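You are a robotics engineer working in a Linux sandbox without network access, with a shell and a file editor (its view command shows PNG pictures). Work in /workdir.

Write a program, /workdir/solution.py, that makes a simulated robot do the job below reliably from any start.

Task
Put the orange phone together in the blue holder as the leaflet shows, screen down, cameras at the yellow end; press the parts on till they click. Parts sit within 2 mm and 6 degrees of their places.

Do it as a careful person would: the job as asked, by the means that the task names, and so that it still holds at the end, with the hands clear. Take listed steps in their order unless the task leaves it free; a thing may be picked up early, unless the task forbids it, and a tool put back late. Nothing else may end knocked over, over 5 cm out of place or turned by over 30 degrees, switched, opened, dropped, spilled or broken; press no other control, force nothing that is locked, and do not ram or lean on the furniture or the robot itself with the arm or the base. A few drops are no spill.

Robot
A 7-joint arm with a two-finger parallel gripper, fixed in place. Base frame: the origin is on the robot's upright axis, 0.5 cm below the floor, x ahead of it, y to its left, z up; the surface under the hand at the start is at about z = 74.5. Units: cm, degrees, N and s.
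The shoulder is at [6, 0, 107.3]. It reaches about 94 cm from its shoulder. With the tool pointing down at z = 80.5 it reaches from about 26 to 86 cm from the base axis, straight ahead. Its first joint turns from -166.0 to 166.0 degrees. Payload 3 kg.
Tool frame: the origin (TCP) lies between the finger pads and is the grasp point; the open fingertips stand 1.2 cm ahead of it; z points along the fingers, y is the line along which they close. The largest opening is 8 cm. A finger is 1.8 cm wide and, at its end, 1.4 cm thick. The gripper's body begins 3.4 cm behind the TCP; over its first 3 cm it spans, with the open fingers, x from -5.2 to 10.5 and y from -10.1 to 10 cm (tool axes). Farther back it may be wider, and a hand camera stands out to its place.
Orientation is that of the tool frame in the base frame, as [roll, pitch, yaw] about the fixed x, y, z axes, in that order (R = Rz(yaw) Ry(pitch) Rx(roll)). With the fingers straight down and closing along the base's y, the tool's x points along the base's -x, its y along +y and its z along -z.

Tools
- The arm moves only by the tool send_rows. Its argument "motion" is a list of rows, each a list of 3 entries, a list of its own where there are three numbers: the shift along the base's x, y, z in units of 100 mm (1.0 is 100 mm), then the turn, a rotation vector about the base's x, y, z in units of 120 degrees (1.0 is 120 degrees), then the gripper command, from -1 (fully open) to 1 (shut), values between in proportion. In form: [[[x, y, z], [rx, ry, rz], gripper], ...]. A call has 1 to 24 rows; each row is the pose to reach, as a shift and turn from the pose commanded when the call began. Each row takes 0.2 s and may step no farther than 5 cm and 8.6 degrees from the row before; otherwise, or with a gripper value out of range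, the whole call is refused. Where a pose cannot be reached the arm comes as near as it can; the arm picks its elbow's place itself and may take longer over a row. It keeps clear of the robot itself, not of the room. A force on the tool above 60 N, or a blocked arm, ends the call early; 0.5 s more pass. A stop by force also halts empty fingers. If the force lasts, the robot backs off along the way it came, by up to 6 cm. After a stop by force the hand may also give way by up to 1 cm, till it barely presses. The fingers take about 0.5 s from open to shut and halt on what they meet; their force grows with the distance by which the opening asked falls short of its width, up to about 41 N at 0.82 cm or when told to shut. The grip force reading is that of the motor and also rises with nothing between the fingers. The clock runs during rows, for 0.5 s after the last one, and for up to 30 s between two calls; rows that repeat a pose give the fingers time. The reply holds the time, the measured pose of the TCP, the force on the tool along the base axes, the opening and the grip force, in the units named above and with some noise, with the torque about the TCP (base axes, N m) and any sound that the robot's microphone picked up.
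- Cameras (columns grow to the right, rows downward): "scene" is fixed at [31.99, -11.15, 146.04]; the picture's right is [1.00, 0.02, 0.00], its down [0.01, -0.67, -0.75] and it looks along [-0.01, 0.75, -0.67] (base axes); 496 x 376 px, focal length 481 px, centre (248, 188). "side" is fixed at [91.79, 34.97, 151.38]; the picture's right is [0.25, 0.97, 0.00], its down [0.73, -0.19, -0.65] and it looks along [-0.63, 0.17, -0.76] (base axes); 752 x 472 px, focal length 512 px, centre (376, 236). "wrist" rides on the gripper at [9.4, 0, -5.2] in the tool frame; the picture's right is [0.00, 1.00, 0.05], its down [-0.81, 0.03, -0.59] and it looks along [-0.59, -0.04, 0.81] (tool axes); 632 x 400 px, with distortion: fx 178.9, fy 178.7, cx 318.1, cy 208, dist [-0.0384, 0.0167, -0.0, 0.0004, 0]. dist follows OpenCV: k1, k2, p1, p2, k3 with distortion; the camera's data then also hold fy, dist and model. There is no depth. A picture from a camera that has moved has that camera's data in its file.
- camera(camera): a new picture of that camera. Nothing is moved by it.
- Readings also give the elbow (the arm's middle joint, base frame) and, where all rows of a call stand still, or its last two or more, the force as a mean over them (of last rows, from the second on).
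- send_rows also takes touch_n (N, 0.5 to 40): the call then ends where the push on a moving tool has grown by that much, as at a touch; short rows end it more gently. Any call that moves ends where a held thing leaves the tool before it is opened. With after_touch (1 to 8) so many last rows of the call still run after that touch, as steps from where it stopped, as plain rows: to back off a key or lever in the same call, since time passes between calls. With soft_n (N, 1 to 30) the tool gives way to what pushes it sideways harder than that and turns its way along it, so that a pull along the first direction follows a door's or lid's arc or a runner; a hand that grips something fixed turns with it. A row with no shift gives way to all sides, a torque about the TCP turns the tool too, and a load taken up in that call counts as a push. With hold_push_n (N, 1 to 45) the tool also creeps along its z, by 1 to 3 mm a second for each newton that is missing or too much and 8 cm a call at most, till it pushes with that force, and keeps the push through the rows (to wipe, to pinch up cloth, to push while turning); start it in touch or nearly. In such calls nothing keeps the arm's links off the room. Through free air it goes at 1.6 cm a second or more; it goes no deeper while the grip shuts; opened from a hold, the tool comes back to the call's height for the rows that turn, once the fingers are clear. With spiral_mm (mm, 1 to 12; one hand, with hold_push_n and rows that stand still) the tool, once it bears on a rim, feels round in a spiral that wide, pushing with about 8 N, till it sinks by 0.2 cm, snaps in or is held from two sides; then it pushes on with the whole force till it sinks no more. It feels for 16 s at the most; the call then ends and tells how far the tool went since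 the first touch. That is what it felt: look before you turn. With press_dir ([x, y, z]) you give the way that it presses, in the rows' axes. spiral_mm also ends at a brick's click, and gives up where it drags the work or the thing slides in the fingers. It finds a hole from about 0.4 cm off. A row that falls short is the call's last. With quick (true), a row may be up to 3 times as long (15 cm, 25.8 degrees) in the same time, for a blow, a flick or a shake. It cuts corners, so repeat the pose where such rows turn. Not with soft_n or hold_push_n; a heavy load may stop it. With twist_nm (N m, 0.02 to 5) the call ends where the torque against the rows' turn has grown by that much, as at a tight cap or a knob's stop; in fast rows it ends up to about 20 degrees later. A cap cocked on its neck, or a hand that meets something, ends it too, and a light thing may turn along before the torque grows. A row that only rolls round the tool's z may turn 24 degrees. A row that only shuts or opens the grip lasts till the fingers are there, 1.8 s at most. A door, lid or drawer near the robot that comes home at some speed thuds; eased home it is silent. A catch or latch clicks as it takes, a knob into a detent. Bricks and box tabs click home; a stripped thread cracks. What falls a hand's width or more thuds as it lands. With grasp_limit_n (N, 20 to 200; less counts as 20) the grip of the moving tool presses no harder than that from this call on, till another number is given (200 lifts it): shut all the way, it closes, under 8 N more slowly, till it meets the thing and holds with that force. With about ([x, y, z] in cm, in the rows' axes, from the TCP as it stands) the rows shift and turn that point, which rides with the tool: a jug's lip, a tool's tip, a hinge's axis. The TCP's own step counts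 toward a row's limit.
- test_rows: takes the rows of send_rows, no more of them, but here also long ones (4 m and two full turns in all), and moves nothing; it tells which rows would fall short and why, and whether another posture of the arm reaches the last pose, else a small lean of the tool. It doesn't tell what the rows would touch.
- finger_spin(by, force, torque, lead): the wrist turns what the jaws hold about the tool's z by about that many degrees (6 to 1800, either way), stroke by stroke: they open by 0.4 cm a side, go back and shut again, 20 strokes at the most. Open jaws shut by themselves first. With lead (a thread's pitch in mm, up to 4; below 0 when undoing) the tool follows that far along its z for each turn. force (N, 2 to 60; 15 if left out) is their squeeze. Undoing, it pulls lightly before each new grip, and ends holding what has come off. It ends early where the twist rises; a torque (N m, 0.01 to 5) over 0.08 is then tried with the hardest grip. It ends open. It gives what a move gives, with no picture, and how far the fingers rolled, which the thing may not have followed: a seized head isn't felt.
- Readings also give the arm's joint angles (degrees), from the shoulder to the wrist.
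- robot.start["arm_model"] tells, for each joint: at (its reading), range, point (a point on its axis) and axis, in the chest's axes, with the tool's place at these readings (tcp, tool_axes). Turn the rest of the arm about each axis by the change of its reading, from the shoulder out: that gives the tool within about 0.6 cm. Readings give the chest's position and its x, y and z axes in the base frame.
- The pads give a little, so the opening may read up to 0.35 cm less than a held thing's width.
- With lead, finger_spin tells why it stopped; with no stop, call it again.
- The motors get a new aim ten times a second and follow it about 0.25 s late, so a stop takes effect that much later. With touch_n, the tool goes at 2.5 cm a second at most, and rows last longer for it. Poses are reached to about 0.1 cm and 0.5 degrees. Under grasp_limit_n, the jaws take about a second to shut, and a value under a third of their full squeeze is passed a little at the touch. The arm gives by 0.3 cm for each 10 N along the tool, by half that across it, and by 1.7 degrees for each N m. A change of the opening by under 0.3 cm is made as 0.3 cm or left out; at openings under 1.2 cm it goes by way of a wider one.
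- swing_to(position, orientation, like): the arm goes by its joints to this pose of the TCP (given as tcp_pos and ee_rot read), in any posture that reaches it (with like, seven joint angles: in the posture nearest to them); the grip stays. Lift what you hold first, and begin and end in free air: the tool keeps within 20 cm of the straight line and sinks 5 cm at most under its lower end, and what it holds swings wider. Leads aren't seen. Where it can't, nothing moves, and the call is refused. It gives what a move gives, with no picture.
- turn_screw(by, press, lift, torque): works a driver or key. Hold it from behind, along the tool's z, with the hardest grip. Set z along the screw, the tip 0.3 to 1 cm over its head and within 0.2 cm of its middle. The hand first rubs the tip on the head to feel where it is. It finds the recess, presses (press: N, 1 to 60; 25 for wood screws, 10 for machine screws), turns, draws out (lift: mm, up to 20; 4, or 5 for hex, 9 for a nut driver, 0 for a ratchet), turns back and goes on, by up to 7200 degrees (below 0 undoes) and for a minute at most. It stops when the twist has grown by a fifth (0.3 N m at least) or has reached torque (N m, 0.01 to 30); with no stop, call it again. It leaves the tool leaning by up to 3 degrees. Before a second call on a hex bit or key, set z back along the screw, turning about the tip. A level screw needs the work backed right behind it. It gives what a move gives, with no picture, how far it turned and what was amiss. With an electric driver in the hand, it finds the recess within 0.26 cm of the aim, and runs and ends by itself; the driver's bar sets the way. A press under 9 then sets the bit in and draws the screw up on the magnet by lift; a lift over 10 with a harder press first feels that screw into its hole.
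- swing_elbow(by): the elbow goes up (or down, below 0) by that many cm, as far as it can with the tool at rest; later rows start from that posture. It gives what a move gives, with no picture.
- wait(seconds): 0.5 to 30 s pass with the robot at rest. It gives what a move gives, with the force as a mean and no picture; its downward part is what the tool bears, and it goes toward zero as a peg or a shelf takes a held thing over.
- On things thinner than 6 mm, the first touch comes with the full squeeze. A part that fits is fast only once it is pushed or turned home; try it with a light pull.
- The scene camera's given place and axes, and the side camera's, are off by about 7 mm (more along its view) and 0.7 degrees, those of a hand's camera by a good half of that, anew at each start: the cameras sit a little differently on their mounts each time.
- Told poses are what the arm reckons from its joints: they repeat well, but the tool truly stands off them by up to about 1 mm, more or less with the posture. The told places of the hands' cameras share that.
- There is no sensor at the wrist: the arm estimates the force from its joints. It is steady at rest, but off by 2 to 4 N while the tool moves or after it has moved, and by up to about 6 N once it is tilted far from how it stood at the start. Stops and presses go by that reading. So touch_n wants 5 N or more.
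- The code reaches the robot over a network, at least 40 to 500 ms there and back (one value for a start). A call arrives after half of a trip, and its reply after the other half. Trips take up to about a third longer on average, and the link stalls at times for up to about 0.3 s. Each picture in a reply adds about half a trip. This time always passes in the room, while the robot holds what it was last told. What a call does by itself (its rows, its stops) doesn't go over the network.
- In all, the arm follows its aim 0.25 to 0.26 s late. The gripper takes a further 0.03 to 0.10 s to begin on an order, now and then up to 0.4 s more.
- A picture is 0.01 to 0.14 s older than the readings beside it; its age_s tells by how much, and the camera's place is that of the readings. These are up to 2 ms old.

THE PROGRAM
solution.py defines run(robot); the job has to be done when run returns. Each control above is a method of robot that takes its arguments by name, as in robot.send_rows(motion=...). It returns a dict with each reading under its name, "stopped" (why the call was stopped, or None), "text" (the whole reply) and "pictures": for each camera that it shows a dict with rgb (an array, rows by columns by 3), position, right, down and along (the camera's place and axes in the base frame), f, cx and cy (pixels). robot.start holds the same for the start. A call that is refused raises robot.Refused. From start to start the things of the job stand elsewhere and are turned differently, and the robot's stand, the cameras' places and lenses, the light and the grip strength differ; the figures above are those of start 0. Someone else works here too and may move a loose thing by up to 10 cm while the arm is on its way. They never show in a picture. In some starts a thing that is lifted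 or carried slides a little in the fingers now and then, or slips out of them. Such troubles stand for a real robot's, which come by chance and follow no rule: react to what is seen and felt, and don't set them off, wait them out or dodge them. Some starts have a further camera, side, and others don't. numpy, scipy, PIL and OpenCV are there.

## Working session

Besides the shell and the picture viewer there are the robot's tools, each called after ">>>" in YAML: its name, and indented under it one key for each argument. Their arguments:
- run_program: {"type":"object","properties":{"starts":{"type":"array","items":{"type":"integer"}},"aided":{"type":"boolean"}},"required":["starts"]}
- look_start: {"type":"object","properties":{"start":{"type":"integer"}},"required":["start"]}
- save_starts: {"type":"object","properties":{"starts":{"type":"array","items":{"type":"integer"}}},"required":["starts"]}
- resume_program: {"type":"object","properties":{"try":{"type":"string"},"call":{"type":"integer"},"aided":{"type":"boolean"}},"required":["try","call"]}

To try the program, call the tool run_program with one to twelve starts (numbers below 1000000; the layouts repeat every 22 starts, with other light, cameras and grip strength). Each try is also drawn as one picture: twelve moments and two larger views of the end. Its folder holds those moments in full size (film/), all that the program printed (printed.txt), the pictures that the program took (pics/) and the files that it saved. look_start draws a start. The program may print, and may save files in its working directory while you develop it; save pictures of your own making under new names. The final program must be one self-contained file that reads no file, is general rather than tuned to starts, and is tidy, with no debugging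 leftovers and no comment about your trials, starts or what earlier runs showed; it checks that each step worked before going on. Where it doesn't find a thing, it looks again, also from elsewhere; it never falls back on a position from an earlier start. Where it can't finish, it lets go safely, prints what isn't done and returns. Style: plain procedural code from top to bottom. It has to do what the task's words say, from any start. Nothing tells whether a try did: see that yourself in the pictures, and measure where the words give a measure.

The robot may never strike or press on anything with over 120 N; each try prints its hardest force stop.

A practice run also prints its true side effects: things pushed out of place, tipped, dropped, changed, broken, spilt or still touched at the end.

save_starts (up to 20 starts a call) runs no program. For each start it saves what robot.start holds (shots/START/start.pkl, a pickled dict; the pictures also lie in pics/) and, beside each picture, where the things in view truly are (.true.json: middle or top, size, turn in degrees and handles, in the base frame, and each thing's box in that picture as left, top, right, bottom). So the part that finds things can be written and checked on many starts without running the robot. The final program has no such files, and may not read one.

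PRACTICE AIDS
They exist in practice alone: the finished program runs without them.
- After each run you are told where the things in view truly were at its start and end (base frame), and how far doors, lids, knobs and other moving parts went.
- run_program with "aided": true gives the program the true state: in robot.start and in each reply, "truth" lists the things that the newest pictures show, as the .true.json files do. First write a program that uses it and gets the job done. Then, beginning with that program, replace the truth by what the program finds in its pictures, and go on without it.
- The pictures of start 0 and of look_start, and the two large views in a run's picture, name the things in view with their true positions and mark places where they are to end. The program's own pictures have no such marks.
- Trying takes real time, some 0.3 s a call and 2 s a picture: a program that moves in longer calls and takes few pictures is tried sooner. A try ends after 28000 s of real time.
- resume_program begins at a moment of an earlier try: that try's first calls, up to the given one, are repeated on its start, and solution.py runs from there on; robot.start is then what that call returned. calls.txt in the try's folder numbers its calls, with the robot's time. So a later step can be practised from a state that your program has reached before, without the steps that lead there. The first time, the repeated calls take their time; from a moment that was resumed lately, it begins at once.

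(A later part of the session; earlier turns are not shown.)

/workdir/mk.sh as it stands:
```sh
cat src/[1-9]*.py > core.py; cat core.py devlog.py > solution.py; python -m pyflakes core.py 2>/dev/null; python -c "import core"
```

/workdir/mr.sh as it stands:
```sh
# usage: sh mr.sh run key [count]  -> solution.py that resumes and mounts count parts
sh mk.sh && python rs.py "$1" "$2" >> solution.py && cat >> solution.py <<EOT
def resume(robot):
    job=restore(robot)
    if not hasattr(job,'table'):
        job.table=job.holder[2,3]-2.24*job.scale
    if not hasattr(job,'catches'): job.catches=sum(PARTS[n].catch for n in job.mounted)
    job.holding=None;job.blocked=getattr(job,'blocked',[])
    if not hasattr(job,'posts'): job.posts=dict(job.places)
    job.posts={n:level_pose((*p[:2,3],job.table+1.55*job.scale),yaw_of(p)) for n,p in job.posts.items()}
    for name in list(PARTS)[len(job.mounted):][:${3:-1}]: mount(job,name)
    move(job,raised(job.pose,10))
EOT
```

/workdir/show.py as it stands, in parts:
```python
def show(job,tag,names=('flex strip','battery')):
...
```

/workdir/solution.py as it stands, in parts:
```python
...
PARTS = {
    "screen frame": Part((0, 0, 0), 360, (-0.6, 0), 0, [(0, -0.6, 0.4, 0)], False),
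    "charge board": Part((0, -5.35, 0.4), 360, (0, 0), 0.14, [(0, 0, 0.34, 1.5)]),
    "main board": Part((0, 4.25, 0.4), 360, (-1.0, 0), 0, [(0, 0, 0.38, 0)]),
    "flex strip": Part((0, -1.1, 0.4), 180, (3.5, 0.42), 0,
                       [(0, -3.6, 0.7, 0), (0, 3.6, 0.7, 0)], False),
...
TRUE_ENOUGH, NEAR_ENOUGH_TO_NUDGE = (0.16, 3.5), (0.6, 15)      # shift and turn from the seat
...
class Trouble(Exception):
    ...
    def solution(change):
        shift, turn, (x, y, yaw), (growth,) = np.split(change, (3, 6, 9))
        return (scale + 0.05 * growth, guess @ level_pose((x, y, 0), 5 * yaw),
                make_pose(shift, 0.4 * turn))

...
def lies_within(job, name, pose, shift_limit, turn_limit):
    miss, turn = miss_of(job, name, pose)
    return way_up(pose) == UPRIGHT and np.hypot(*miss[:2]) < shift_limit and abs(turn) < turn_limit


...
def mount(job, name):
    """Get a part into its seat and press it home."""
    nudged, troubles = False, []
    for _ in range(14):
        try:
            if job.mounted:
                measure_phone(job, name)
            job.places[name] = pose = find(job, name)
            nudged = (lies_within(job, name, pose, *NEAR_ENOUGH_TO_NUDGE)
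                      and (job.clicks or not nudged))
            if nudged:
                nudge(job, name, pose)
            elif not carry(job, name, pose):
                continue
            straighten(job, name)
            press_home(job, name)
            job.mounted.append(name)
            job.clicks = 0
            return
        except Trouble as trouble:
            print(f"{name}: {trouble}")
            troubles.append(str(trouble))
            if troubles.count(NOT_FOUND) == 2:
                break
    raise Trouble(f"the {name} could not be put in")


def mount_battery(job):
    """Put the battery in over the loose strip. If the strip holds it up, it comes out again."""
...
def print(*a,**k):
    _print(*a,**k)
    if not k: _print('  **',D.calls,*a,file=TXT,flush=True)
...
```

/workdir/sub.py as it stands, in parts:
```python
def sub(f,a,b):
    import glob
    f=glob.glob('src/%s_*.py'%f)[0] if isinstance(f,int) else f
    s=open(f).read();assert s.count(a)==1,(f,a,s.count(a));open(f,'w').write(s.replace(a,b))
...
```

```bash
cd /workdir && cat src/4_vision.py
```

```text
# ---------------------------------------------------------------------------
# Finding and measuring things in pictures
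# ---------------------------------------------------------------------------

def camera_pose(picture):
    pose = make_pose(picture["position"])
    axes = np.column_stack([picture[key] for key in ("right", "down", "along")])
    pose[:3, :3] = Rotation.from_matrix(axes).as_matrix()
    return pose


def make_view(picture, correction, zoom=1):
    """A picture ready to measure in; correction is the error of the camera's told pose."""
    told = camera_pose(picture)
    image = cv2.resize(np.float32(picture["rgb"]), None, None, zoom, zoom, cv2.INTER_AREA)
    return SimpleNamespace(
        image=cv2.GaussianBlur(image, (0, 0), 0.6),
        clear=np.ones(image.shape[:2], np.float32),
        unknown=np.ones(image.shape[:2], np.float32),
        told=told, pose=told @ correction,
        focal=zoom * np.array([picture["f"], picture.get("fy", picture["f"])]),
        centre=zoom * np.add([picture["cx"], picture["cy"]], 0.5) - 0.5,
        distortion=np.array(picture.get("dist", np.zeros(5)), float))


def project(view, points, camera=None):
    """The pixels of base-frame points; far outside the picture for those that can't be seen."""
    camera = view.pose if camera is None else camera
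    local = (points - camera[:3, 3]) @ camera[:3, :3]
    x, y = (np.clip(local[..., i] / np.maximum(local[..., 2], 1e-3), -3, 3) for i in (0, 1))
    k1, k2, p1, p2, k3 = view.distortion
    corner = 1.7 * np.sum((view.centre / view.focal) ** 2)      # the lens model ends there
    r2 = np.minimum(x * x + y * y, corner)
    gain = 1 + r2 * (k1 + r2 * (k2 + r2 * k3))
    u = x * gain + 2 * p1 * x * y + p2 * (r2 + 2 * x * x)
    v = y * gain + 2 * p2 * x * y + p1 * (r2 + 2 * y * y)
    return np.stack([u, v], -1) * view.focal + view.centre


def rays(view, pixels):
    """The base-frame directions in which these pixels look."""
    flat = cv2.undistortPoints(((pixels - view.centre) / view.focal)[:, None], np.eye(3),
                               view.distortion)[:, 0]
    return unit(np.column_stack([flat, np.ones(len(flat))]) @ view.pose[:3, :3].T)


def sample(image, pixels, method=cv2.INTER_LINEAR):
    return cv2.remap(image, np.float32(pixels), None, method)


def hide_box(view, pose, low, high):
    """Mark the pixels that a box covers as not to be used; in pieces, as the lens bends its edges."""
    size = np.subtract(high, low) / (6, 6, 1)
    for x, y in product(range(6), repeat=2):
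        corners = low + size * list(product((x, x + 1), (y, y + 1), (0, 1)))
        pixels = np.int32(np.round(project(view, apply(pose, corners))))
        cv2.fillConvexPoly(view.clear, cv2.convexHull(pixels), 0)


def rule_out(view, points):
    """Mark the pixels round these points: what is there is known not to be an overturned part."""
    for point in points:
        radius = 0.45 * view.focal[0] / np.linalg.norm(point - view.pose[:3, 3])
        cv2.circle(view.unknown, np.int32(np.round(project(view, point))), round(radius), 0, -1)


def outline(patch, spacing):
    """Points round a patch, and the outward normal at each."""
    points, normals = [], []
    half = np.array([patch.width, patch.length]) / 2 - patch.radius
    for side in range(4):
        out, along = direction(90 * side), direction(90 * side + 90)
        depth, span = half[side % 2], half[1 - side % 2]
        count = int(2 * span / spacing)
        for step in np.arange(count) - (count - 1) / 2:
            points.append(out * (depth + patch.radius) + along * step * spacing)
            normals.append(out)
        count = round(np.pi / 2 * patch.radius / spacing)
        for step in np.arange(count) + 0.5:
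            normals.append(direction(90 * (side + step / count)))
            points.append(out * depth + along * span + patch.radius * normals[-1])
    return np.array(points) + (patch.x, patch.y, patch.z), np.array(normals)


def paint(patches, points):
    """The colour of a drawing at these points; zero where it has none."""
    colours = np.zeros(points.shape[:-1] + (3,), np.float32)
    for patch in patches:
        half = np.array([patch.width, patch.length]) / 2 - patch.radius
        beyond = np.maximum(np.abs(points[..., :2] - (patch.x, patch.y)) - half, 0)
        colours[np.linalg.norm(beyond, axis=-1) <= patch.radius] = patch.colour
    return colours


def shades(rgb):
    """Log brightness and two hue channels, which change little with the light."""
    red, green, blue = np.moveaxis(np.log(np.maximum(rgb, 0) + 20), -1, 0)
    return np.stack([(red + green + blue) / 3, 1.4 * (red - green),
                     0.6 * (red + green) - 1.2 * blue], -1)


def edge_field(image):
    """For each pixel the direction of the edge there, as a doubled angle; short where faint."""
    dx, dy = (cv2.Sobel(image, cv2.CV_32F, *order) / 8 for order in ((1, 0), (0, 1)))
    xx, yy, xy = (dx * dx).sum(-1), (dy * dy).sum(-1), (dx * dy).sum(-1)
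    return np.stack([xx - yy, 2 * xy]) / (xx + yy + 0.003)


def square_grid(radius, cell):
    steps = np.arange(-round(radius / cell), round(radius / cell) + 1) * cell
    x, y = np.meshgrid(steps, steps)
    return np.stack([x, y, 0 * x], -1)


@lru_cache(None)
def drawing_of(name, way):
    """The drawing of a thing that lies this way up. All faces but the top are plain."""
    (body, *rest), (_, (width, length, height)) = DRAWINGS[name], lying(name, way)
    if way == UPRIGHT:
        return DRAWINGS[name]
    if way != UPSIDE_DOWN:
        return (Patch(0, 0, width, length, 0, height, body.colour),)
    blocks = [patch for patch in rest if patch.wall and not paint([body], np.array(patch[:2])).any()]
    holes = [patch for patch in rest if patch in SHELL_HOLES]
    return tuple(patch._replace(y=-patch.y, z=height - patch.z + patch.wall, wall=0, sharp=True)
                 for patch in (body, *blocks, *holes))


def face_of(drawing):
    """The middle of the face on which most of a drawing's pattern lies."""
    return np.array([0, 0, next(patch.z for patch in drawing if patch.sharp)])


def radius_of(name):
    return np.hypot(DRAWINGS[name][0].width, DRAWINGS[name][0].length) / 2


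def size_of(name):
    """The size of the box round a part."""
    return np.max([(2 * abs(patch.x) + patch.width, 2 * abs(patch.y) + patch.length, patch.z)
                   for patch in DRAWINGS[name]], 0)


def lying(name, turn, scale=1.0):
    """For a part that is turned over like this: its pose on the ground, and its size as it lies."""
    size = scale * size_of(name)
    turned = np.abs(apply(make_pose(turn=turn), size))
    return make_pose((0, 0, turned[2] / 2), turn) @ make_pose((0, 0, -size[2] / 2)), turned


def ways_to_lie(name):
    """The ways up in which a part can rest and that can be told apart."""
    return [way for way in WAYS_UP[:4] if lying(name, way)[1][2] < 4
            and (way != UPSIDE_DOWN or len(DRAWINGS[name]) > 1)]


def period_of(name, way):
    """The turn after which a thing that lies this way up looks the same again."""
    if way not in FLAT_WAYS:
        return 180
    return PARTS[name].period if name in PARTS else 360


def way_up(pose):
    """Which of the ways to lie a part is nearest to."""
    return max(WAYS_UP, key=lambda turn: make_pose(turn=turn)[2, :3] @ pose[2, :3])


@lru_cache(None)
def templates(name, way):
    """The cell size at which a thing is searched for, and its looks at every turn."""
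    radius = radius_of(name)
    cell = 0.07 if radius < 1.5 else 0.12 if radius < 4 else 0.22
    grid = square_grid(1.3 * radius + 2 * cell, cell)
    size = len(grid)
    fine = square_grid((3 * size - 1) / 2 * cell / 3, cell / 3)
    period = period_of(name, way)
    looks = []
    for yaw in np.arange(0, period, 10 if radius < 2.5 else 5):
        colours = paint(drawing_of(name, way), apply(level_pose((0, 0, 0), -yaw), fine))
        inside = np.float32(colours.any(-1))
        colours[inside == 0] = GREY
        inside, colours = (cv2.resize(cv2.GaussianBlur(image, (0, 0), 1.5), (size, size),
                                      interpolation=cv2.INTER_AREA) for image in (inside, colours))
        body, reach = np.float32(inside > 0.7), np.float32(inside > 0.01)
        tones = shades(colours)
        edges = edge_field(tones) * reach
        tones[..., 0] -= tones[body > 0, 0].mean()
        tones = np.moveaxis(tones, -1, 0) * body
        layers = [*edges / np.linalg.norm(edges), *tones / np.linalg.norm(tones), reach, body]
        looks.append((wrap(yaw, period), np.float16(layers)))
    return cell, looks


def search(view, name, scale, plane, radius, way=UPRIGHT, turn=90):
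    """The best match (score up to 1, pose) for a thing that lies in the x-y plane of a pose.

    It is within radius of that pose and, lengthwise, turned from it by no more than turn.
    """
    drawing, (cell, looks) = drawing_of(name, way), templates(name, way)
    margin = looks[0][1].shape[-1] // 2
    grid = square_grid(radius / scale + margin * cell, cell) * scale
    pixels = project(view, apply(plane, grid + scale * face_of(drawing)))
    fine = sample(view.image, cv2.resize(pixels, None, fx=2, fy=2))
    tones = shades(cv2.resize(fine, pixels.shape[:2], interpolation=cv2.INTER_AREA))
    seen = cv2.erode(np.float32(sample(view.clear, pixels) > 0.99), None)
    allowed = sample(view.unknown, pixels[margin:-margin, margin:-margin]) if way != UPRIGHT else 1
    tone_weight = 0.5 if way == UPRIGHT or np.ptp(drawing[0].colour) else 0
    edges = edge_field(tones) * seen
    tones = np.moveaxis(tones - np.float32([tones[..., 0].mean(), 0, 0]), -1, 0)
    size = [fft.next_fast_len(len(grid), True)] * 2
    spectra = fft.rfft2(np.concatenate(
        [edges, tones, [(edges ** 2).sum(0), (tones ** 2).sum(0), seen]]), size)
    count = len(grid) - 2 * margin
    best = (0, plane)
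    for yaw, look in looks:
        if abs(wrap(yaw, 180)) > turn:
            continue
        kernel = np.conj(fft.rfft2(np.float32(look), size))
        both = spectra[:7] * kernel
        sums = [both[:2].sum(0), both[2:5].sum(0), both[5], both[6],
                spectra[2] * kernel[6], spectra[7] * kernel[6]]
        edge, tone, edge_power, tone_power, brightness, visible = (
            fft.irfft2(np.array(sums), size)[:, :count, :count])
        area = np.count_nonzero(look[6])
        edge /= np.sqrt(np.maximum(edge_power, 0) + 0.01 * area)
        tone /= np.sqrt(np.maximum(tone_power - brightness ** 2 / area, 0) + 0.002 * area)
        scores = (edge + tone_weight * (tone - edge)) * (visible > 0.85 * area) * allowed
        row, column = np.unravel_index(scores.argmax(), scores.shape)
        if scores[row, column] > best[0]:
            best = scores[row, column], plane @ level_pose(grid[row + margin, column + margin], yaw)
    return best


@lru_cache(None)
def edge_model(patches):
    """Points on a drawing's sharp edges: place, normal, wall height and colour step inward."""
    found = []
    for index, patch in enumerate(patches):
        if not patch.sharp:
            continue
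        points, normals = outline(patch, np.clip((patch.width + patch.length) / 30, 0.08, 0.2))
        inner, outer = points - 0.02 * normals, points + 0.02 * normals
        beside = paint(patches, outer)
        steps = unit(shades(np.float32(patch.colour)) - shades(beside))
        steps[~beside.any(-1)] = 0
        keep = ~paint(patches[index + 1:], inner).any(-1) & (beside != patch.colour).any(-1)
        found.append([a[keep] for a in (points, normals, np.full(len(keep), patch.wall), steps)])
    return [np.concatenate(column) for column in zip(*found)]


def find_edges(view, drawing, scale, pose, reach):
    """Where a thing's edges lie in a view, within reach pixels of where the pose puts them."""
    points, normals, walls, steps = edge_model(drawing)
    outward = normals @ pose[:3, :3].T
    facing = ((view.pose[:3, 3] - apply(pose, points * scale)) * outward).sum(1) > 0
    points = points - np.outer(walls * facing, (0, 0, 1))
    places = apply(pose, points * scale)
    pixels = project(view, places)
    along = unit(project(view, places + 0.01 * np.cross(pose[:3, 2], outward)) - pixels)
    across = along[:, ::-1] * (-1, 1)
    offsets = np.arange(-reach - 0.75, reach + 0.8, 0.25)
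    lines = pixels[:, None] + offsets[:, None] * across[:, None]
    profile = sum(sample(view.image, lines + k * along[:, None], cv2.INTER_CUBIC)
                  for k in (-1, 0, 1)) / 3
    strength = np.linalg.norm(profile[:, :-4] - profile[:, 4:], axis=-1)
    tones = shades(profile)
    agreement = (unit(tones[:, :-4] - tones[:, 4:]) * steps[:, None]).sum(-1)
    agreement[~steps.any(-1)] = 1
    before, here, after = strength[:, :-2], strength[:, 1:-1], strength[:, 2:]
    merit = here * (here > before) * (here >= after) * (agreement[:, 1:-1] > 0.2)
    peak = np.arange(len(points)), merit.argmax(1)
    bend = np.minimum(before[peak] - 2 * here[peak] + after[peak], -1e-6)
    shift = offsets[peak[1] + 3] + 0.125 * (before[peak] - after[peak]) / bend
    visible = sample(view.clear, lines).min(1) > 0.99
    good = visible & (merit[peak] > 3)
    return SimpleNamespace(
        view=view, points=points[good], across=across[good], visible=visible.sum(),
        pixels=(pixels + shift[:, None] * across)[good],
        weight=np.minimum(merit[peak][good] / 15, 1))


def edge_errors(edges, scale, pose, camera=None):
    expected = project(edges.view, apply(pose, edges.points * scale), camera)
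    return ((expected - edges.pixels) * edges.across).sum(1)


def agreeing_share(found, scale, pose):
    agree = sum((np.abs(edge_errors(edges, scale, pose)) < 0.7).sum() for edges in found)
    return agree / max(sum(edges.visible for edges in found), 20)


def soften(errors, limit):
    """Errors whose squares grow only slowly beyond the limit, so that strays count little."""
    return np.sign(errors) * limit * np.sqrt(np.log1p((errors / limit) ** 2))


def fit(views, drawing, scale, guess, freedom, reaches=(4, 2.5, 1.5, 1.5)):
    """Fit a drawing to the views. Gives the share of its edges that agree, and its pose.

    freedom tells how far the pose may be from the guess: x, y, z and the turns about them.
    """
    def pose_at(change):
        return guess @ make_pose(*np.split(change * freedom, 2))

    def errors(change):
        pose = pose_at(change)
        return np.concatenate([soften(edge_errors(edges, scale, pose), reach / 4) * edges.weight
                               for edges in found] + [change])

    change = np.zeros(6)
    for reach in reaches:
        found = [find_edges(view, drawing, scale, pose_at(change), reach) for view in views]
        change = least_squares(errors, change, max_nfev=15).x
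    return agreeing_share(found, scale, pose_at(change)), pose_at(change)


def fit_camera(views, name, scale, guess):
    """Fit the camera's correction and the kit's scale to views of a level thing of known height.

    Gives the share of edges that agree, the scale, the thing's pose and the correction.
    """
    def solution(change):
        shift, turn, (x, y, yaw), (growth,) = np.split(change, (3, 6, 9))
        return (scale + 0.05 * growth, guess @ level_pose((x, y, 0), 5 * yaw),
                make_pose(shift, 0.4 * turn))

    def errors(change):
        size, pose, correction = solution(change)
        return np.concatenate([
            soften(edge_errors(edges, size, pose, edges.view.told @ correction), reach / 4)
            * edges.weight for edges in found] + [change])

    drawing, found = DRAWINGS[name], []
    for view in views:
        matches = [search(view, name, scale, raised(guess, height), 3, turn=15)
                   for height in np.arange(-2.5, 2.6, 0.5)]
        share, pose = max((fit([view], drawing, scale, pose, (0.5, 0.5, 0.5, 0.3, 0.3, 4))
                           for _, pose in matches), key=first)
        if share > 0.55:
            found.append(find_edges(view, drawing, scale, pose, 2))
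    change = np.zeros(10)
    for reach in (40, 4, 2.5, 1.5, 1.5):
        change = least_squares(errors, change, max_nfev=20).x
        size, pose, correction = solution(change)
        for view in views:
            view.pose = view.told @ correction
        found = [find_edges(view, drawing, size, pose, min(reach, 4)) for view in views]
    return agreeing_share(found, size, pose), size, pose, correction


def meeting_depth(base, ray, other):
    """How far along a ray it passes nearest to another one that starts base away from it."""
    across = np.cross(ray, other)
    return (np.cross(base, other) * across).sum(-1) / ((across ** 2).sum(-1) + 1e-9)


def stereo_points(view, other):
    """The base-frame places of the spots that can be recognised in both views."""
    spots, marks = zip(*(cv2.SIFT_create(contrastThreshold=0.02).detectAndCompute(
        np.uint8(v.image.mean(-1).clip(0, 255)), np.uint8(v.clear)) for v in (view, other)))
    if min(map(len, spots)) < 2:
        return np.zeros((0, 3))
    pairs = np.array([(a.queryIdx, a.trainIdx) for a, b in cv2.BFMatcher().knnMatch(*marks, k=2)
                      if a.distance < 0.7 * b.distance], int).reshape(-1, 2)
    if not len(pairs):
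        return np.zeros((0, 3))
    a, b = (rays(v, cv2.KeyPoint_convert(found))[index]
            for v, found, index in zip((view, other), spots, pairs.T))
    base = other.pose[:3, 3] - view.pose[:3, 3]
    depth = meeting_depth(base, a, b)
    meet = (np.abs(unit(np.cross(a, b)) @ base) < 0.25) & (depth > 12) & (depth < 70)
    return (view.pose[:3, 3] + depth[:, None] * a)[meet]


@lru_cache(None)
def face_model(name):
    """A grid of points on a part's top, which of them belong to it, and its shades there."""
    grid = square_grid(1.3 * radius_of(name), radius_of(name) / 40)
    grid[..., 2] = paint([patch._replace(colour=patch.z) for patch in DRAWINGS[name]], grid)[..., 0]
    colours = paint(DRAWINGS[name], grid)
    return grid, cv2.erode(np.float32(colours.any(-1)), None), shades(colours)


def likeness(view, name, scale, pose):
    """How well the pattern on a part's top agrees with a view, from -1 to 1."""
    grid, inside, drawn = face_model(name)
    pixels = project(view, apply(pose, grid * scale))
    weight = inside * sample(view.clear, pixels)

    def details(tones):
        fine, coarse = (cv2.GaussianBlur(tones * weight[..., None], (0, 0), blur)
                        / (cv2.GaussianBlur(weight, (0, 0), blur)[..., None] + 1e-6) for blur in (1, 6))
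        return unit(((fine - coarse) * weight[..., None]).ravel())

    return details(drawn) @ details(shades(sample(view.image, pixels)))


def search_both(views, name, way, scale, plane, radius, turn=90):
    """Search two views. Gives the mean score, and each match moved to where the two rays meet."""
    face, eyes = scale * face_of(drawing_of(name, way)), [view.pose[:3, 3] for view in views]
    scores, poses = zip(*(search(view, name, scale, plane, radius, way, turn) for view in views))
    ray, other = (unit(apply(pose, face) - eye) for pose, eye in zip(poses, eyes))
    meeting = eyes[0] + meeting_depth(eyes[1] - eyes[0], ray, other) * ray
    if (abs(unit(np.cross(ray, other)) @ (eyes[1] - eyes[0])) < 0.3 + 0.1 * radius_of(name)
            and abs(meeting[2] - apply(plane, face)[2]) < 3):
        poses = [make_pose(meeting - apply(pose, face)) @ pose for pose in poses]
    return np.mean(scores), poses[::1 if scores[0] > scores[1] else -1]


def find_tilt(views, name, way, scale, pose):
    """Tilt a match this way and that for as long as it gets better."""
    for step in (16, 16, 12, 8, 4):
        planes = [pose] + [pose @ make_pose(turn=step * direction(yaw)) for yaw in range(0, 360, 60)]
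        _, (pose, _) = max((search_both(views, name, way, scale, plane, 0.4 + 0.1 * radius_of(name), 10)
                            for plane in planes), key=first)
    return pose


def locate(views, name, way, scale, centre, tilted):
    """The best match in two views for a part that lies this way up, level or tilted, near a point.

    Gives its merit, which also counts the pattern on the top, a confidence up to 1, and the pose
    of the plane on which it rests.
    """
    _, guesses = search_both(views, name, way, scale, level_pose(centre), 2.5)
    if tilted:
        guesses = [find_tilt(views, name, way, scale, guesses[0])] * 2
    matches = [search(view, name, scale, guess, 0.8, way) for view, guess in zip(views, guesses)]
    changes = [np.eye(4)]
    if way not in FLAT_WAYS or PARTS[name].period == 360:
        changes += [level_pose((0, 0, 0), 180)]
    if DRAWINGS[name][0].length > 4 * DRAWINGS[name][0].width:
        changes += [level_pose((0, along, 0)) for along in (-0.4, 0.4)]
    tilt, results = 10 if tilted else 1, []
    for (score, guess), change in product(matches, changes):
        share, pose = fit(views, drawing_of(name, way), scale, guess @ change, (0.3, 0.3, 0.3, tilt, tilt, 6))
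        part = pose @ lying(name, way, scale)[0]
        pattern = sum(likeness(view, name, scale, part) - 0.2 for view in views
                      if relative(part, view.pose)[2, 3] > 1) / 2
        if len(DRAWINGS[name]) == 1:
            pattern = 0.15 * (way == UPRIGHT)
        results.append(((score + share) / 2 + pattern, (score + share) / 2, pose))
    return max(results, key=first)
```

```bash
cd /workdir && cat src/5_motion.py src/6_setup.py devlog.py show.py rs.py
```

```text
# ---------------------------------------------------------------------------
# Moving the hand
# ---------------------------------------------------------------------------

def tool_pose(reading):
    pose = make_pose(reading["tcp_pos"])
    pose[:3, :3] = Rotation.from_euler("xyz", reading["ee_rot"], degrees=True).as_matrix()
    return pose


def hand_pose(position, heading, lean=(0, 0, 0)):
    """The fingers point down and the camera looks toward heading; then the hand leans."""
    return make_pose(position, lean) @ level_pose((0, 0, 0), heading) @ np.diag([-1, 1, -1, 1])


def heading_and_lean(pose):
    lean = unit(np.cross((0, 0, -1), pose[:3, 2])) * tilt_of(pose)
    return yaw_of(make_pose(turn=-lean) @ pose) + 180, lean


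def bearing(job, position):
    offset = position - job.shoulder
    return np.degrees(np.arctan2(offset[..., 1], offset[..., 0]))


def wrist_turn(job, pose):
    """The hand's heading, counted from the way that the arm points."""
    middle = np.mean(WRIST_RANGE)
    return wrap(heading_and_lean(pose)[0] - bearing(job, pose[:3, 3]) - middle) + middle


def outward_lean(job, position, angle):
    return direction(bearing(job, position) - 90) * angle


def leaflet_gap(job, pose):
    """How far the hand stays from the leaflet; for one pose or an array of them."""
    if job.leaflet is None:
        return np.inf
    local = relative(job.leaflet, pose)
    x, _, z = np.moveaxis(local[..., :3, :3] @ HAND_CORNERS.T + local[..., :3, 3:], -2, 0)
    return np.maximum(z, np.abs(x) - LEAFLET_HALF_WIDTH).min(-1)


def stretch(job, pose):
    """The distance from the shoulder to the wrist; for one pose or an array of them."""
    axis = pose[..., :3, 2]
    flange = pose[..., :3, 3] - HAND_LENGTH * axis - job.shoulder
    across = np.linalg.norm(np.cross(flange, axis), axis=-1)
    return np.hypot((flange * axis).sum(-1), across - WRIST_OFFSET)


def overreach(job, pose):
    """By how much a pose is too far for the arm or too near; for one pose or an array of them.

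    The wrist bends back only so far, so a hand that leans outward can't come as near.
    """
    outward = (unit((pose[..., :3, 3] - job.shoulder)[..., :2]) * pose[..., :2, 2]).sum(-1)
    span, least = stretch(job, pose), np.maximum(ARM_SPAN[0], 9 + np.degrees(np.arcsin(outward)))
    return np.maximum(span - ARM_SPAN[1], least - span)


def can_reach(job, pose):
    return (overreach(job, pose) < 0 and leaflet_gap(job, pose) > 1.0
            and WRIST_RANGE[0] < wrist_turn(job, pose) < WRIST_RANGE[1])


def path(job, start, end, step):
    """Poses from start to end, a row apart; the wrist turns the way that it has room for."""
    (heading, lean), (last_heading, last_lean) = heading_and_lean(start), heading_and_lean(end)
    shift, tip = end[:3, 3] - start[:3, 3], last_lean - lean
    turn = (wrist_turn(job, end) - wrist_turn(job, start)
            + wrap(bearing(job, end[:3, 3]) - bearing(job, start[:3, 3])))
    count = int(max(np.linalg.norm(shift) / step, (abs(turn) + np.linalg.norm(tip)) / 7.5)) + 1
    return [hand_pose(start[:3, 3] + share * shift, heading + share * turn, lean + share * tip)
            for share in np.arange(1, count + 1) / count]


def listen(job, reply):
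    """Count the catches that click shut, and those that pop open again."""
    clicks = reply["text"].count("snap") + reply["text"].count("click")
    job.clicks += clicks
    job.catches += clicks - reply["text"].count("pop")
    return reply


def send(job, steps, **options):
    """Run rows, each given as (shift, turn) from the present aim."""
    grip = 1 - 2 * min(job.opening / FULL_OPENING, 1)
    rows = [[list(np.divide(shift, 10)), list(np.divide(turn, 120)), grip] for shift, turn in steps]
    job.reading = job.robot.send_rows(motion=rows, **options)
    job.pose = tool_pose(job.reading)
    listen(job, job.reading)
    held = job.holding
    if held and not held.least - 0.35 < job.reading["opening"] < held.width + 0.2:
        job.holding = None
        raise Trouble("it is not in the fingers")


def follow(job, poses, **options):
    """Go through these poses, a row for each. False if something stopped the hand."""
    for start in range(0, len(poses), 20):
        send(job, [(pose[:3, 3] - job.pose[:3, 3], turn_between(job.pose, pose))
                   for pose in path(job, job.pose, poses[start], 4) + poses[start + 1:start + 20]],
             **options)
        if job.reading["stopped"] or "out of reach" in job.reading["text"]:
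            return False
    return True


def move(job, target, step=3.0, rest=0, **options):
    """Go straight to a pose. False if something stopped the hand."""
    return follow(job, path(job, job.pose, target, step) + [target] * rest, **options)


def settle(job, target, tolerance=(0.03, 0.03, 0.06)):
    """Take out the error that the friction in the joints leaves after a move."""
    for _ in range(4):
        if (np.all(np.abs(target[:3, 3] - job.pose[:3, 3]) < tolerance)
                or not move(job, target, rest=1)):
            return


def shift(job, *shifts):
    """Shift the aim by each of these in turn, all counted from where it is now."""
    send(job, [(step, np.zeros(3)) for step in shifts])


def above_parts(job, pose):
    """The pose, raised if need be until the hand clears everything on the table."""
    return raised(pose, max(0, job.clear_height - apply(pose, HAND_CORNERS)[:, 2].min()))


def travel(job, target):
    """Go to above a pose at a height that clears the parts, and round the leaflet if need be."""
    start, end = above_parts(job, job.pose), above_parts(job, target)
    needed = min(leaflet_gap(job, start), leaflet_gap(job, end), 2.0) - 0.2
    stops = [start, end]
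    for detour in (4, 8, 14, 20):
        if all(leaflet_gap(job, pose) > needed and stretch(job, pose) < ARM_SPAN[1] + 0.3
               for a, b in zip(stops, stops[1:]) for pose in path(job, a, b, 2.0)):
            break
        stops = [start, *(make_pose(-detour * direction(bearing(job, pose[:3, 3]))) @ pose
                          for pose in (start, end)), end]
    for stop in stops:
        if not np.allclose(stop[:3], job.pose[:3], rtol=0, atol=(0.02, 0.02, 0.02, 0.3)):
            if not move(job, stop, step=1.0 if stop is start else 3.0, rest=1):
                raise Trouble("the hand was stopped on its way")


def set_opening(job, opening):
    job.opening = opening
    shift(job, np.zeros(3), np.zeros(3))


def downward(job):
    """The way to aim for a straight push down, as the loaded arm gives way outward."""
    return -0.3 * direction(bearing(job, job.pose[:3, 3])) - (0, 0, 1)


def feel_down(job, target):
    """Go down to a pose, or until the hand touches something. True at a touch."""
    return not move(job, target, step=0.15, touch_n=7)


def hide_hand(view, pose, opening):
    """Mark the fingertips, the links that carry them and the hand's body as in the way."""
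    for side, (inner, outer, front) in product((-1, 1), FINGER_STEPS):
        hide_box(view, pose, (-1, side * (opening / 2 + inner), -4),
                 (1, side * (opening / 2 + outer), front))
    hide_box(view, pose, (-3, -12, -9), (3, 12, -3.2))


def take_view(job):
    """A picture of the wrist camera; shrunk if its lens is long, so that pixels count alike."""
    picture = listen(job, job.robot.camera(camera="wrist"))["pictures"]["wrist"]
    view = make_view(picture, job.correction, min(1, LONGEST_FOCUS / picture["f"]))
    view.image *= job.white_balance
    hide_hand(view, job.pose, job.reading["opening"])
    return view


def viewpoint(job, point, heading, back, height, aside):
    """The hand pose that has the camera behind, above and beside a point; None if out of reach."""
    offset = aside * direction(heading + 90) - back * direction(heading) + (0, 0, height)
    for angle in range(0, 41, 4):
        pose = hand_pose((0, 0, 0), heading, outward_lean(job, point, angle))
        swing = outward_lean(job, point, max(angle / 2, angle - job.view_to_spare))
        pose[:3, 3] = apply(make_pose(point, swing), offset) - pose[:3, :3] @ job.camera
        pose = above_parts(job, pose)
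        if can_reach(job, pose):
            return pose
    return None


def look_at(job, point, heading, back, height, asides=(0,)):
    """Take views of a point, from as near to the wanted heading as the arm can."""
    job.opening = FULL_OPENING
    for further, turn in product((0, 4, 8), sorted(range(-165, 181, 15), key=abs)):
        poses = [viewpoint(job, point, heading + turn, back + further, height + further, aside)
                 for aside in asides]
        if all(pose is not None for pose in poses):
            views = []
            for pose in poses:
                travel(job, pose)
                views.append(take_view(job))
            return views
    return []


def look_closely(job, point, heading, radius):
    """Two views from the left and the right that show everything within radius of a point."""
    aside = 2.8 + 0.15 * radius
    return look_at(job, point, heading, 2.5 + 0.85 * radius, 8 + 0.5 * radius, (-aside, aside))


# ---------------------------------------------------------------------------
# Getting to know the workplace
# ---------------------------------------------------------------------------

def begin(robot):
    """The record of all that is known about the job."""
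    start = robot.start
    pose, picture = tool_pose(start), start["pictures"]["wrist"]
    camera = relative(pose, camera_pose(picture))
    half_view = np.degrees(np.arctan(picture["cy"] / picture["f"]))
    return SimpleNamespace(
        robot=robot, reading=start, pose=pose, opening=FULL_OPENING, holding=None,
        shoulder=np.add(start["chest position"], start["arm_model"]["point"][0]),
        camera=camera[:3, 3], view_to_spare=max(half_view - tilt_of(camera) + 4, 0),
        correction=np.eye(4), white_balance=np.ones(3, np.float32), scale=1.0,
        table=TABLE_HEIGHT, clear_height=TABLE_HEIGHT + 8, leaflet=None, holder=None, phone=None,
        places={}, posts={}, mounted=[], blocked=[], clicks=0, catches=0)


def find_holder(job):
    """Find the holder in the fixed cameras' pictures, then face it and find it again."""
    middle = job.shoulder + (40, 35, TABLE_HEIGHT + PAD_ABOVE_TABLE - job.shoulder[2])
    _, guess = max((search(make_view(picture, np.eye(4)), "holder", 1, level_pose(middle), 50)
                    for picture in job.robot.start["pictures"].values()), key=first)
    for turn in (0, -25, 25, -50, 50):
        heading = np.clip(bearing(job, guess[:3, 3]) + turn, -30, 85)
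        lookout = hand_pose(job.shoulder + 50 * direction(heading) - (0, 0, 5), heading)
        job.reading = job.robot.swing_to(
            position=list(lookout[:3, 3]), like=[heading, 0, 0, 130, 0, 50, 0],
            orientation=list(Rotation.from_matrix(lookout[:3, :3]).as_euler("xyz", degrees=True)))
        job.pose = tool_pose(job.reading)
        ahead = np.append((job.shoulder + 65 * direction(heading))[:2], middle[2])
        score, job.holder = search(take_view(job), "holder", 1, level_pose(ahead), 30)
        if score > 0.45:
            return
    raise Trouble("the holder was not found")


def find_leaflet(job):
    """Find the plane of the leaflet, which stands behind the holder, and the colour of white."""
    heading = yaw_of(job.holder) + 90
    views = look_at(job, job.holder[:3, 3], heading, 10, 22, (-7, 0, 7))
    if not views:
        raise Trouble("the holder is out of reach")
    pixels = np.concatenate([view.image[view.clear > 0] for view in views])
    paleness = pixels.min(1)
    job.white_balance = 170 / np.median(pixels[paleness >= np.percentile(paleness, 92)], 0)
    _, job.holder = search(views[1], "holder", 1, job.holder, 6)
    points = np.concatenate([stereo_points(*pair) for pair in zip(views, views[1:])])
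    points = apply(np.linalg.inv(job.holder), points)
    points = points[(points[:, 1] > 8) & (points[:, 2] > 1)]
    most, leaflet = 12, make_pose((0, 10, 0), (60, 0, 0))
    for yaw, slope in product(range(-45, 46), range(52, 76)):
        plane = level_pose((0, 0, 0), yaw) @ make_pose(turn=(slope, 0, 0))
        local = points @ plane[:3, :3]
        near = np.abs(local[:, 2, None] - local[:, 2]) < 0.4
        if near.sum(1).max(initial=0) > most:
            local = local[near[near.sum(1).argmax()]]
            most, leaflet = len(local), plane @ make_pose((local.min(0) + local.max(0)) / 2)
    foot = -(leaflet[2, 3] + PAD_ABOVE_TABLE) / leaflet[2, 1]
    job.leaflet = job.holder @ leaflet @ make_pose((0, foot, 0.8))


def feel_holder(job):
    """Measure the height of the holder's pad with the fingertips."""
    job.opening = 0
    pose = fingertip_pose(job, apply(job.holder, (0, -2, 0)), yaw_of(job.holder))
    travel(job, pose)
    for _ in range(4):
        feel_down(job, raised(pose, -3))
        height = job.pose[2, 3] - pose[2, 3]
        sunk = push(job, 8)
        if sunk < 0.2:
            job.holder = raised(job.holder, height - sunk)
            job.clear_height = job.holder[2, 3] + 2.7
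            return
    raise Trouble("the holder was not felt")


def calibrate(job, name, guess):
    """Measure the camera's error and the kit's scale on a thing of known height; give its pose."""
    heading, views = yaw_of(guess) + 90, []
    for extra in (0, 2):
        for turn, back, height, aside in ((0, 8, 9, -3), (0, 8, 16, 4), (-85, 4, 11, 0),
                                          (-85, 10, 10, 0), (85, 4, 11, 0), (85, 10, 10, 0)):
            views += look_at(job, apply(guess, (0, -1, 0)), heading + turn,
                             back + extra, height + extra, (aside,))
        share, scale, pose, correction = fit_camera(views, name, job.scale, guess)
        if share > 0.5:
            job.scale, job.correction = scale, correction
            job.table = job.holder[2, 3] - scale * PAD_ABOVE_TABLE
            job.camera = relative(job.pose, views[-1].pose)[:3, 3]
            return pose
    raise Trouble(f"the camera could not be checked on the {name}")


def table_spots(job, height):
    """Points at this height above the table, near enough together to see all of it."""
    z = job.scale * (height - PAD_ABOVE_TABLE)
    rows = [[(x, y, z) for x in range(-36, 37, 12)] for y in (-17, -5, 7)]
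    return apply(job.holder, rows[0] + rows[1][::-1] + rows[2])


def covers(job, name, pose, point):
    """Whether a point is within the outline of a thing."""
    edge = DRAWINGS[name][0]
    x, y, _ = np.abs(apply(np.linalg.inv(pose), point))
    return x < job.scale * edge.width / 2 + 0.7 and y < job.scale * edge.length / 2 + 0.7


def known_tops(job, name):
    """The middles of the posts and of the other loose parts."""
    return ([pose[:3, 3] for pose in job.posts.values()]
            + [apply(pose, face_of(drawing)) for pose, drawing in other_parts(job, name)])


def sightings(job, spot, wanted, known=()):
    """Look at a spot and give the best match (confidence, name, pose) for each part and way up."""
    found = []
    for view in look_at(job, spot, yaw_of(job.holder) + 90, 9, 16):
        size = job.scale * np.array([3.6, 7.6, 0])
        hide_box(view, job.holder, -size - (0, 0, 1.5), size + (0, 0, 0.5))
        hide_box(view, job.leaflet, (-LEAFLET_HALF_WIDTH, 1, -1), (LEAFLET_HALF_WIDTH, 10, -1))
        rule_out(view, known)
        for name, way in wanted:
            score, pose = search(view, name, job.scale, level_pose(spot), 10, way)
            share, pose = fit([view], drawing_of(name, way), job.scale, pose,
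                              (0.3, 0.3, 0.1, 1, 1, 6))
            found.append(((2 * score + share) / 3 - PLAIN_DOUBT * (way != UPRIGHT), name,
                          pose @ lying(name, way, job.scale)[0]))
    return found


def credit(sighting):
    """How far to trust a sighting: a small or plain drawing also fits bits of other parts."""
    confidence, name, _ = sighting
    plain = sum(patch.sharp for patch in DRAWINGS[name]) == 1
    return confidence + 0.03 * radius_of(name) - 2 * PLAIN_DOUBT * plain


def survey(job):
    """Look the table over and note where each part lies."""
    found = [sighting for spot in table_spots(job, POSTS_ABOVE_TABLE)
             for sighting in sightings(job, spot, [(name, UPRIGHT) for name in PARTS])]
    for confidence, name, pose in sorted(found, key=credit, reverse=True):
        taken = any(covers(job, *place, pose[:3, 3]) for place in job.places.items())
        if name not in job.places and not taken and confidence > 0.4:
            job.places[name] = pose
            job.posts[name] = level_pose((*pose[:2, 3], job.table + job.scale * POSTS_ABOVE_TABLE),
                                         yaw_of(pose))


# ---- development logging ----
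import pickle, time
LOG=[];TXT=open('log.txt','w')
def say(*a): print(*a,file=TXT,flush=True)
def pk(v): return SimpleNamespace(**dict(vars(v),unknown=None,image=cv2.imencode('.png',np.clip(v.image,0,255).astype(np.uint8))[1],clear=np.packbits(v.clear>0)))
def keep(job,tag,views,**k): LOG.append(dict(tag=tag,views=[pk(v) for v in views],scale=job.scale,tool=job.pose,phone=job.phone,mounted=list(job.mounted),truth=D.truth,call=D.calls,**k));return len(LOG)-1
def mm(a): return ' '.join('%.1f'%(10*x) for x in a)
def ps(P): return '(%.2f %.2f %.2f) %.1f'%(*P[:3,3],yaw_of(P))
def tru(name):
    t=[t for n,t in D.truth.items() if all(w in n for w in name.split())]
    return ' T%s %.0f/%.0f z%s'%(t[0]['centre'][:2],t[0]['yaw'],t[0]['tilt'],t[0]['foot_top_z']) if t else ''
D=SimpleNamespace(truth={},views=[],calls=0,tr='',job=None,states={})
def hook(f):
    old=globals()[f.__name__[2:]]
    globals()[f.__name__[2:]]=lambda *a,**k:f(old,*a,**k)
@hook
def h_take_view(old,job):
    v=old(job);D.views.append(v);D.views=D.views[-14:];return v
@hook
def h_send(old,job,steps,**k):
    old(job,steps,**k);t=job.reading['text'];D.job=job;D.gf=getattr(D,'gf',[])[-4:]+[(job.reading['opening'],job.reading['grasp_force'])]
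    x=[l[:60] for l in t.split('\n') if l.startswith('heard') or 'reach' in l or (l.startswith('stopped') and 'as much as' not in l)]
    if x: say('    !',D.calls,x,ps(job.pose))
    D.tr+=' %.0f/%.0f:%.1f'%(job.reading['contact_force'][2],np.dot(job.reading['contact_force'],direction(bearing(job,job.pose[:3,3]))),(job.pose[2,3]-getattr(D,'z',0))*10)
@hook
def h_fit_camera(old,views,name,scale,guess):
    r=old(views,name,scale,guess);say('cal',keep(D.job,'c '+name,views,name=name,pose=r[2]),name,'%.2f s=%.4f'%r[:2],ps(r[2]),r[3][:3,3].round(2),turn_between(np.eye(4),r[3]).round(2),'f',views[0].focal[0]);return r
@hook
def h_explanations(old,job,views,name,ways,centre,tilted):
    r=old(job,views,name,ways,centre,tilted);D.iv=views,centre
    D.ex+=''.join(' %s%s%.2f/%.2f'%('UDxy'[WAYS_UP.index(w)],'~'*tilted,m,c) for w,(m,c,_) in zip(ways,r));return r
@hook
def h_inspect(old,job,name,*a):
    D.ex='';D.iv=[],None;r=old(job,name,*a);m,t=miss_of(job,name,r[1])
    say('  loc',keep(job,'l '+name,D.iv[0],name=name,pose=r[1],args=(job.scale,D.iv[1])),D.ex,ps(r[1]),'tilt %.0f'%np.degrees(np.arccos(np.clip(r[1][2,2],-1,1))),('miss '+mm(m)+' %.1f'%t) if np.linalg.norm(m)<3 else '',tru(name));return r
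@hook
def h_measure_phone(old,job,name):
    P=job.phone
    try: return old(job,name)
    finally: d=relative(P,job.phone);say('  phone',keep(job,'p '+name,D.views[-2:],name=name,pose=seat_of(job,name)),mm(d[:2,3]),'%.2f'%yaw_of(d),'share %.2f'%D.share)
@hook
def h_fit(old,*a):
    r=old(*a);D.share=r[0];return r
@hook
def h_sightings(old,job,spot,*a):
    r=old(job,spot,*a)
    if r: i=keep(job,'s '+r[0][1],D.views[-1:],name=r[0][1],pose=max(r,key=first)[2],spot=spot,holder=job.holder)
    if 0<len(r)<6: say('  sight',i,*['%.2f (%.1f %.1f)'%(c,*P[:2,3]) for c,_,P in r])
    return r
@hook
def h_survey(old,job):
    old(job);say('survey',{n:ps(p) for n,p in job.places.items()});say('leaflet',ps(relative(job.holder,job.leaflet)))
@hook
def h_take(old,job,plan):
    D.plan=plan;D.before=None
    try: D.plan=old(job,plan);D.before=take_view(job);return D.plan
    finally: say('  take',D.calls,'off',mm((job.pose-plan.pick)[:3,3]),'open %.2f/%.2f'%(job.reading['opening'],plan.width),'lean %.0f wrist %.0f'%(tilt_of(plan.pick),wrist_turn(job,plan.pick)));D.tp=job.pose
@hook
def h_put_in(old,job,name,plan):
    before,after=D.before,take_view(job)
    a=fit([before],DRAWINGS[name],job.scale,D.tp@plan.held,(.02,.2,.02,2,.5,2));b=fit([after],DRAWINGS[name],job.scale,job.pose@plan.held,(.02,.2,.02,2,.5,2))
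    o=''
    for (q,P),T in ((a,D.tp),(b,job.pose)): d=relative(T@plan.held,P);o+=' | %.2f y%.1f r%.1f'%(q,10*d[1,3],turn_between(np.eye(4),d)[0])
    say('  hand',keep(job,'h '+name,[before,after],name=name,pose=job.pose@plan.held,poses=[D.tp@plan.held,job.pose@plan.held],held=plan.held),o,ps(job.pose@plan.held),tru(name))
    return old(job,name,plan)
@hook
def h_let_go(old,job):
    say('  letgo',D.calls,mm(job.phone[:3,:3].T@(job.pose-D.plan.put)[:3,3]),job.reading['contact_force']);D.gf=[];old(job);say('   gf',D.gf)
@hook
def h_touch(old,job,*a):
    r=old(job,*a);say('  touch',D.calls,mm([r]),'lean %.0f'%tilt_of(job.pose));return r
@hook
def h_nudge(old,job,*a):
    D.tr='';old(job,*a);say('  nudge',D.calls,D.tr)
_print=print
def print(*a,**k):
    _print(*a,**k)
    if not k: _print('  **',D.calls,*a,file=TXT,flush=True)
@hook
def h_wiggle(old,job,*a):
    z=job.pose[2,3];old(job,*a);say('  wiggle',a,mm([job.pose[2,3]-z]))
@hook
def h_fingertip_pose(old,*a):
    r=old(*a);D.z=r[2,3];D.fp=r;return r
@hook
def h_push(old,job,*a):
    D.tr='';z=job.pose[2,3];r=old(job,*a);say('  push',D.calls,D.tr);return r
@hook
def h_find(old,job,name):
    D.states[D.calls]=(D.calls,pickle.dumps({k:v for k,v in vars(job).items() if k not in('robot','reading')}));return old(job,name)
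@hook
def h_mount(old,job,name):
    say('==',name,'call',D.calls,'t',job.reading['t']);D.states[name]=(D.calls,pickle.dumps({k:v for k,v in vars(job).items() if k not in('robot','reading')}))
    return old(job,name)
class Counting:
    def __init__(s,r): s.r=r;s.start=r.start;s.Refused=r.Refused
    def __getattr__(s,n):
        def f(**k):
            D.calls+=1;r=getattr(s.r,n)(**k)
            if n=='camera': D.truth={t['name']:t for t in r.get('truth') or []}
            return r
        return f
@hook
def h_run(old,robot):
    try: (resume if 'resume' in globals() else old)(Counting(robot))
    finally: pickle.dump(LOG,open('log.pkl','wb'));pickle.dump(D.states,open('states.pkl','wb'));say('cpu',time.process_time())
@hook
def h_find(old,job,name):
    try: return old(job,name)
    except Trouble as t:
        if 'not found' in str(t): say('  LOST',name,tru(name));raise job.robot.Refused('lost')
        raise
@hook
def h_straighten(old,job,name):
    D.st=1
    try: old(job,name)
    finally: D.st=0
@hook
def h_locate(old,views,name,*a):
    r=old(views,name,*a)
    if getattr(D,'st',0):
        m,t=miss_of(D.job,name,r[2]);T=[t for n,t in D.truth.items() if all(w in n for w in name.split())];f=D.truth.get('screen frame')
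        say('  seat %s: %.2f/%.2f'%(name,*r[:2]),mm(m),'%.1f'%t,*(['T',mm((np.subtract(T[0]['centre'],f['centre'])@D.job.phone[:3,:3]-D.job.scale*np.array(PARTS[name].seat))[:2]),wrap(T[0]['yaw']-f['yaw'],PARTS[name].period),T[0]['tilt']] if T and f else []))
    return r
@hook
def h_close_catches(old,job):
    c=D.calls;r=old(job)
    if D.calls>c: print('re-pressed',job.mounted[-1],open_catches(job),r)
    return r
def show(job,tag,names=('flex strip','battery')):
    take_view(job);f=D.truth.get('screen frame');o=tag
    if f: o+=' F%s %s %.0f'%(f['centre'],f['foot_top_z'],f['tilt'])
    for n in names:
        t=[t for m,t in D.truth.items() if all(w in m for w in n.split())]
        if t and f:
            t=t[0];m=(np.subtract(t['centre'],f['centre'])@job.phone[:3,:3]-job.scale*np.array(PARTS[n].seat))[:2]
            o+=' | %s %s z%s %.0f/%.0f'%(n[:5],mm(m),mm(np.subtract(t['foot_top_z'],f['foot_top_z'][0]+job.scale*PARTS[n].seat[2])),wrap(t['yaw']-f['yaw'],PARTS[n].period),t['tilt'])
    print(o,job.reading['contact_force'][2],job.catches)
# usage: rs.py rundir partname  -> prints a prelude restoring job state
import sys,pickle,base64,glob
d=glob.glob('runs/'+sys.argv[1].replace(':','_start')+('' if ':' in sys.argv[1] else '*'))[0]
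c,b=pickle.load(open(d+'/states.pkl','rb'))[int(sys.argv[2]) if sys.argv[2].isdigit() else sys.argv[2]]
print(f'''
def restore(robot):
    import base64
    job=SimpleNamespace(**pickle.loads(base64.b64decode({base64.b64encode(b)!r})),robot=robot,reading=robot.start)
    if 'tcp_pos' in robot.start: job.pose=tool_pose(robot.start)
    D.calls={c};D.job=job
    return job
''');print(d,'call',c,file=sys.stderr)
```

```bash
cd /workdir && cat sub.py && python - <<'E'
from sub import *
sub(7,'''    nudged, troubles = False, []
''','''    nudges, troubles = 0, []
''')
sub(7,'''            nudged = (lies_within(job, name, pose, *NEAR_ENOUGH_TO_NUDGE)
                      and (job.clicks or not nudged))
            if nudged:
''','''            worth_a_nudge = (lies_within(job, name, pose, *NEAR_ENOUGH_TO_NUDGE)
                             and (job.clicks or nudges < (1 if PARTS[name].catch else 3)))
            nudges = nudges + 1 if worth_a_nudge else 0
            if worth_a_nudge:
''')
E
sed -i "s|    job.holding=None;job.blocked|    if not hasattr(job,'view_to_spare'):\n        pic=robot.r.camera(camera='wrist')['pictures']['wrist'];job.view_to_spare=max(np.degrees(np.arctan(pic['cy']/pic['f']))-tilt_of(relative(job.pose,camera_pose(pic)))+4,0);print('spare',job.view_to_spare)\n    job.holding=None;job.blocked|" mr.sh
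sh mr.sh 051:1035 578 && cat show.py >> solution.py && python - <<'E'
s=open('/workdir/solution.py').read()
s=s.replace("    for name in list(PARTS)[len(job.mounted):][:1]: mount(job,name)\n","    print(job.mounted);show(job,'a');mount_battery(job);show(job,'b')\n")
open('/workdir/solution.py','w').write(s)
E
tail -25 solution.py | cut -c1-200; ls runs | tail -12
```

```text
def sub(f,a,b):
    import glob
    f=glob.glob('src/%s_*.py'%f)[0] if isinstance(f,int) else f
    s=open(f).read();assert s.count(a)==1,(f,a,s.count(a));open(f,'w').write(s.replace(a,b))
def fun(f,name,text):
    import glob,re
    f=glob.glob('src/%s_*.py'%f)[0];s=open(f).read()
    i=s.index('def %s('%name);m=re.search(r'\n\n\n(?=\S)',s[i:]);j=i+m.start() if m else len(s)-1
    open(f,'w').write(s[:i]+text.strip('\n')+s[j:] if text else s[:i]+s[j+3:])
    if 'tcp_pos' in robot.start: job.pose=tool_pose(robot.start)
    D.calls=578;D.job=job
    return job

def resume(robot):
    job=restore(robot)
    if not hasattr(job,'table'):
        job.table=job.holder[2,3]-2.24*job.scale
    if not hasattr(job,'catches'): job.catches=sum(PARTS[n].catch for n in job.mounted)
    if not hasattr(job,'view_to_spare'):
        pic=robot.r.camera(camera='wrist')['pictures']['wrist'];job.view_to_spare=max(np.degrees(np.arctan(pic['cy']/pic['f']))-tilt_of(relative(job.pose,camera_pose(pic)))+4,0);print('spare',job.view
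    job.holding=None;job.blocked=getattr(job,'blocked',[])
    if not hasattr(job,'posts'): job.posts=dict(job.places)
    job.posts={n:level_pose((*p[:2,3],job.table+1.55*job.scale),yaw_of(p)) for n,p in job.posts.items()}
    print(job.mounted);show(job,'a');mount_battery(job);show(job,'b')
    move(job,raised(job.pose,10))
def show(job,tag,names=('flex strip','battery')):
    take_view(job);f=D.truth.get('screen frame');o=tag
    if f: o+=' F%s %s %.0f'%(f['centre'],f['foot_top_z'],f['tilt'])
    for n in names:
        t=[t for m,t in D.truth.items() if all(w in m for w in n.split())]
        if t and f:
            t=t[0];m=(np.subtract(t['centre'],f['centre'])@job.phone[:3,:3]-job.scale*np.array(PARTS[n].seat))[:2]
            o+=' | %s %s z%s %.0f/%.0f'%(n[:5],mm(m),mm(np.subtract(t['foot_top_z'],f['foot_top_z'][0]+job.scale*PARTS[n].seat[2])),wrap(t['yaw']-f['yaw'],PARTS[n].period),t['tilt'])
    print(o,job.reading['contact_force'][2],job.catches)
047_start66
048_start51
049_start66
051_start1003
051_start1010
051_start1014
051_start1016
051_start1021
051_start1034
051_start1035
051_start1039
051_start74runs/051_start1035 call 578
```

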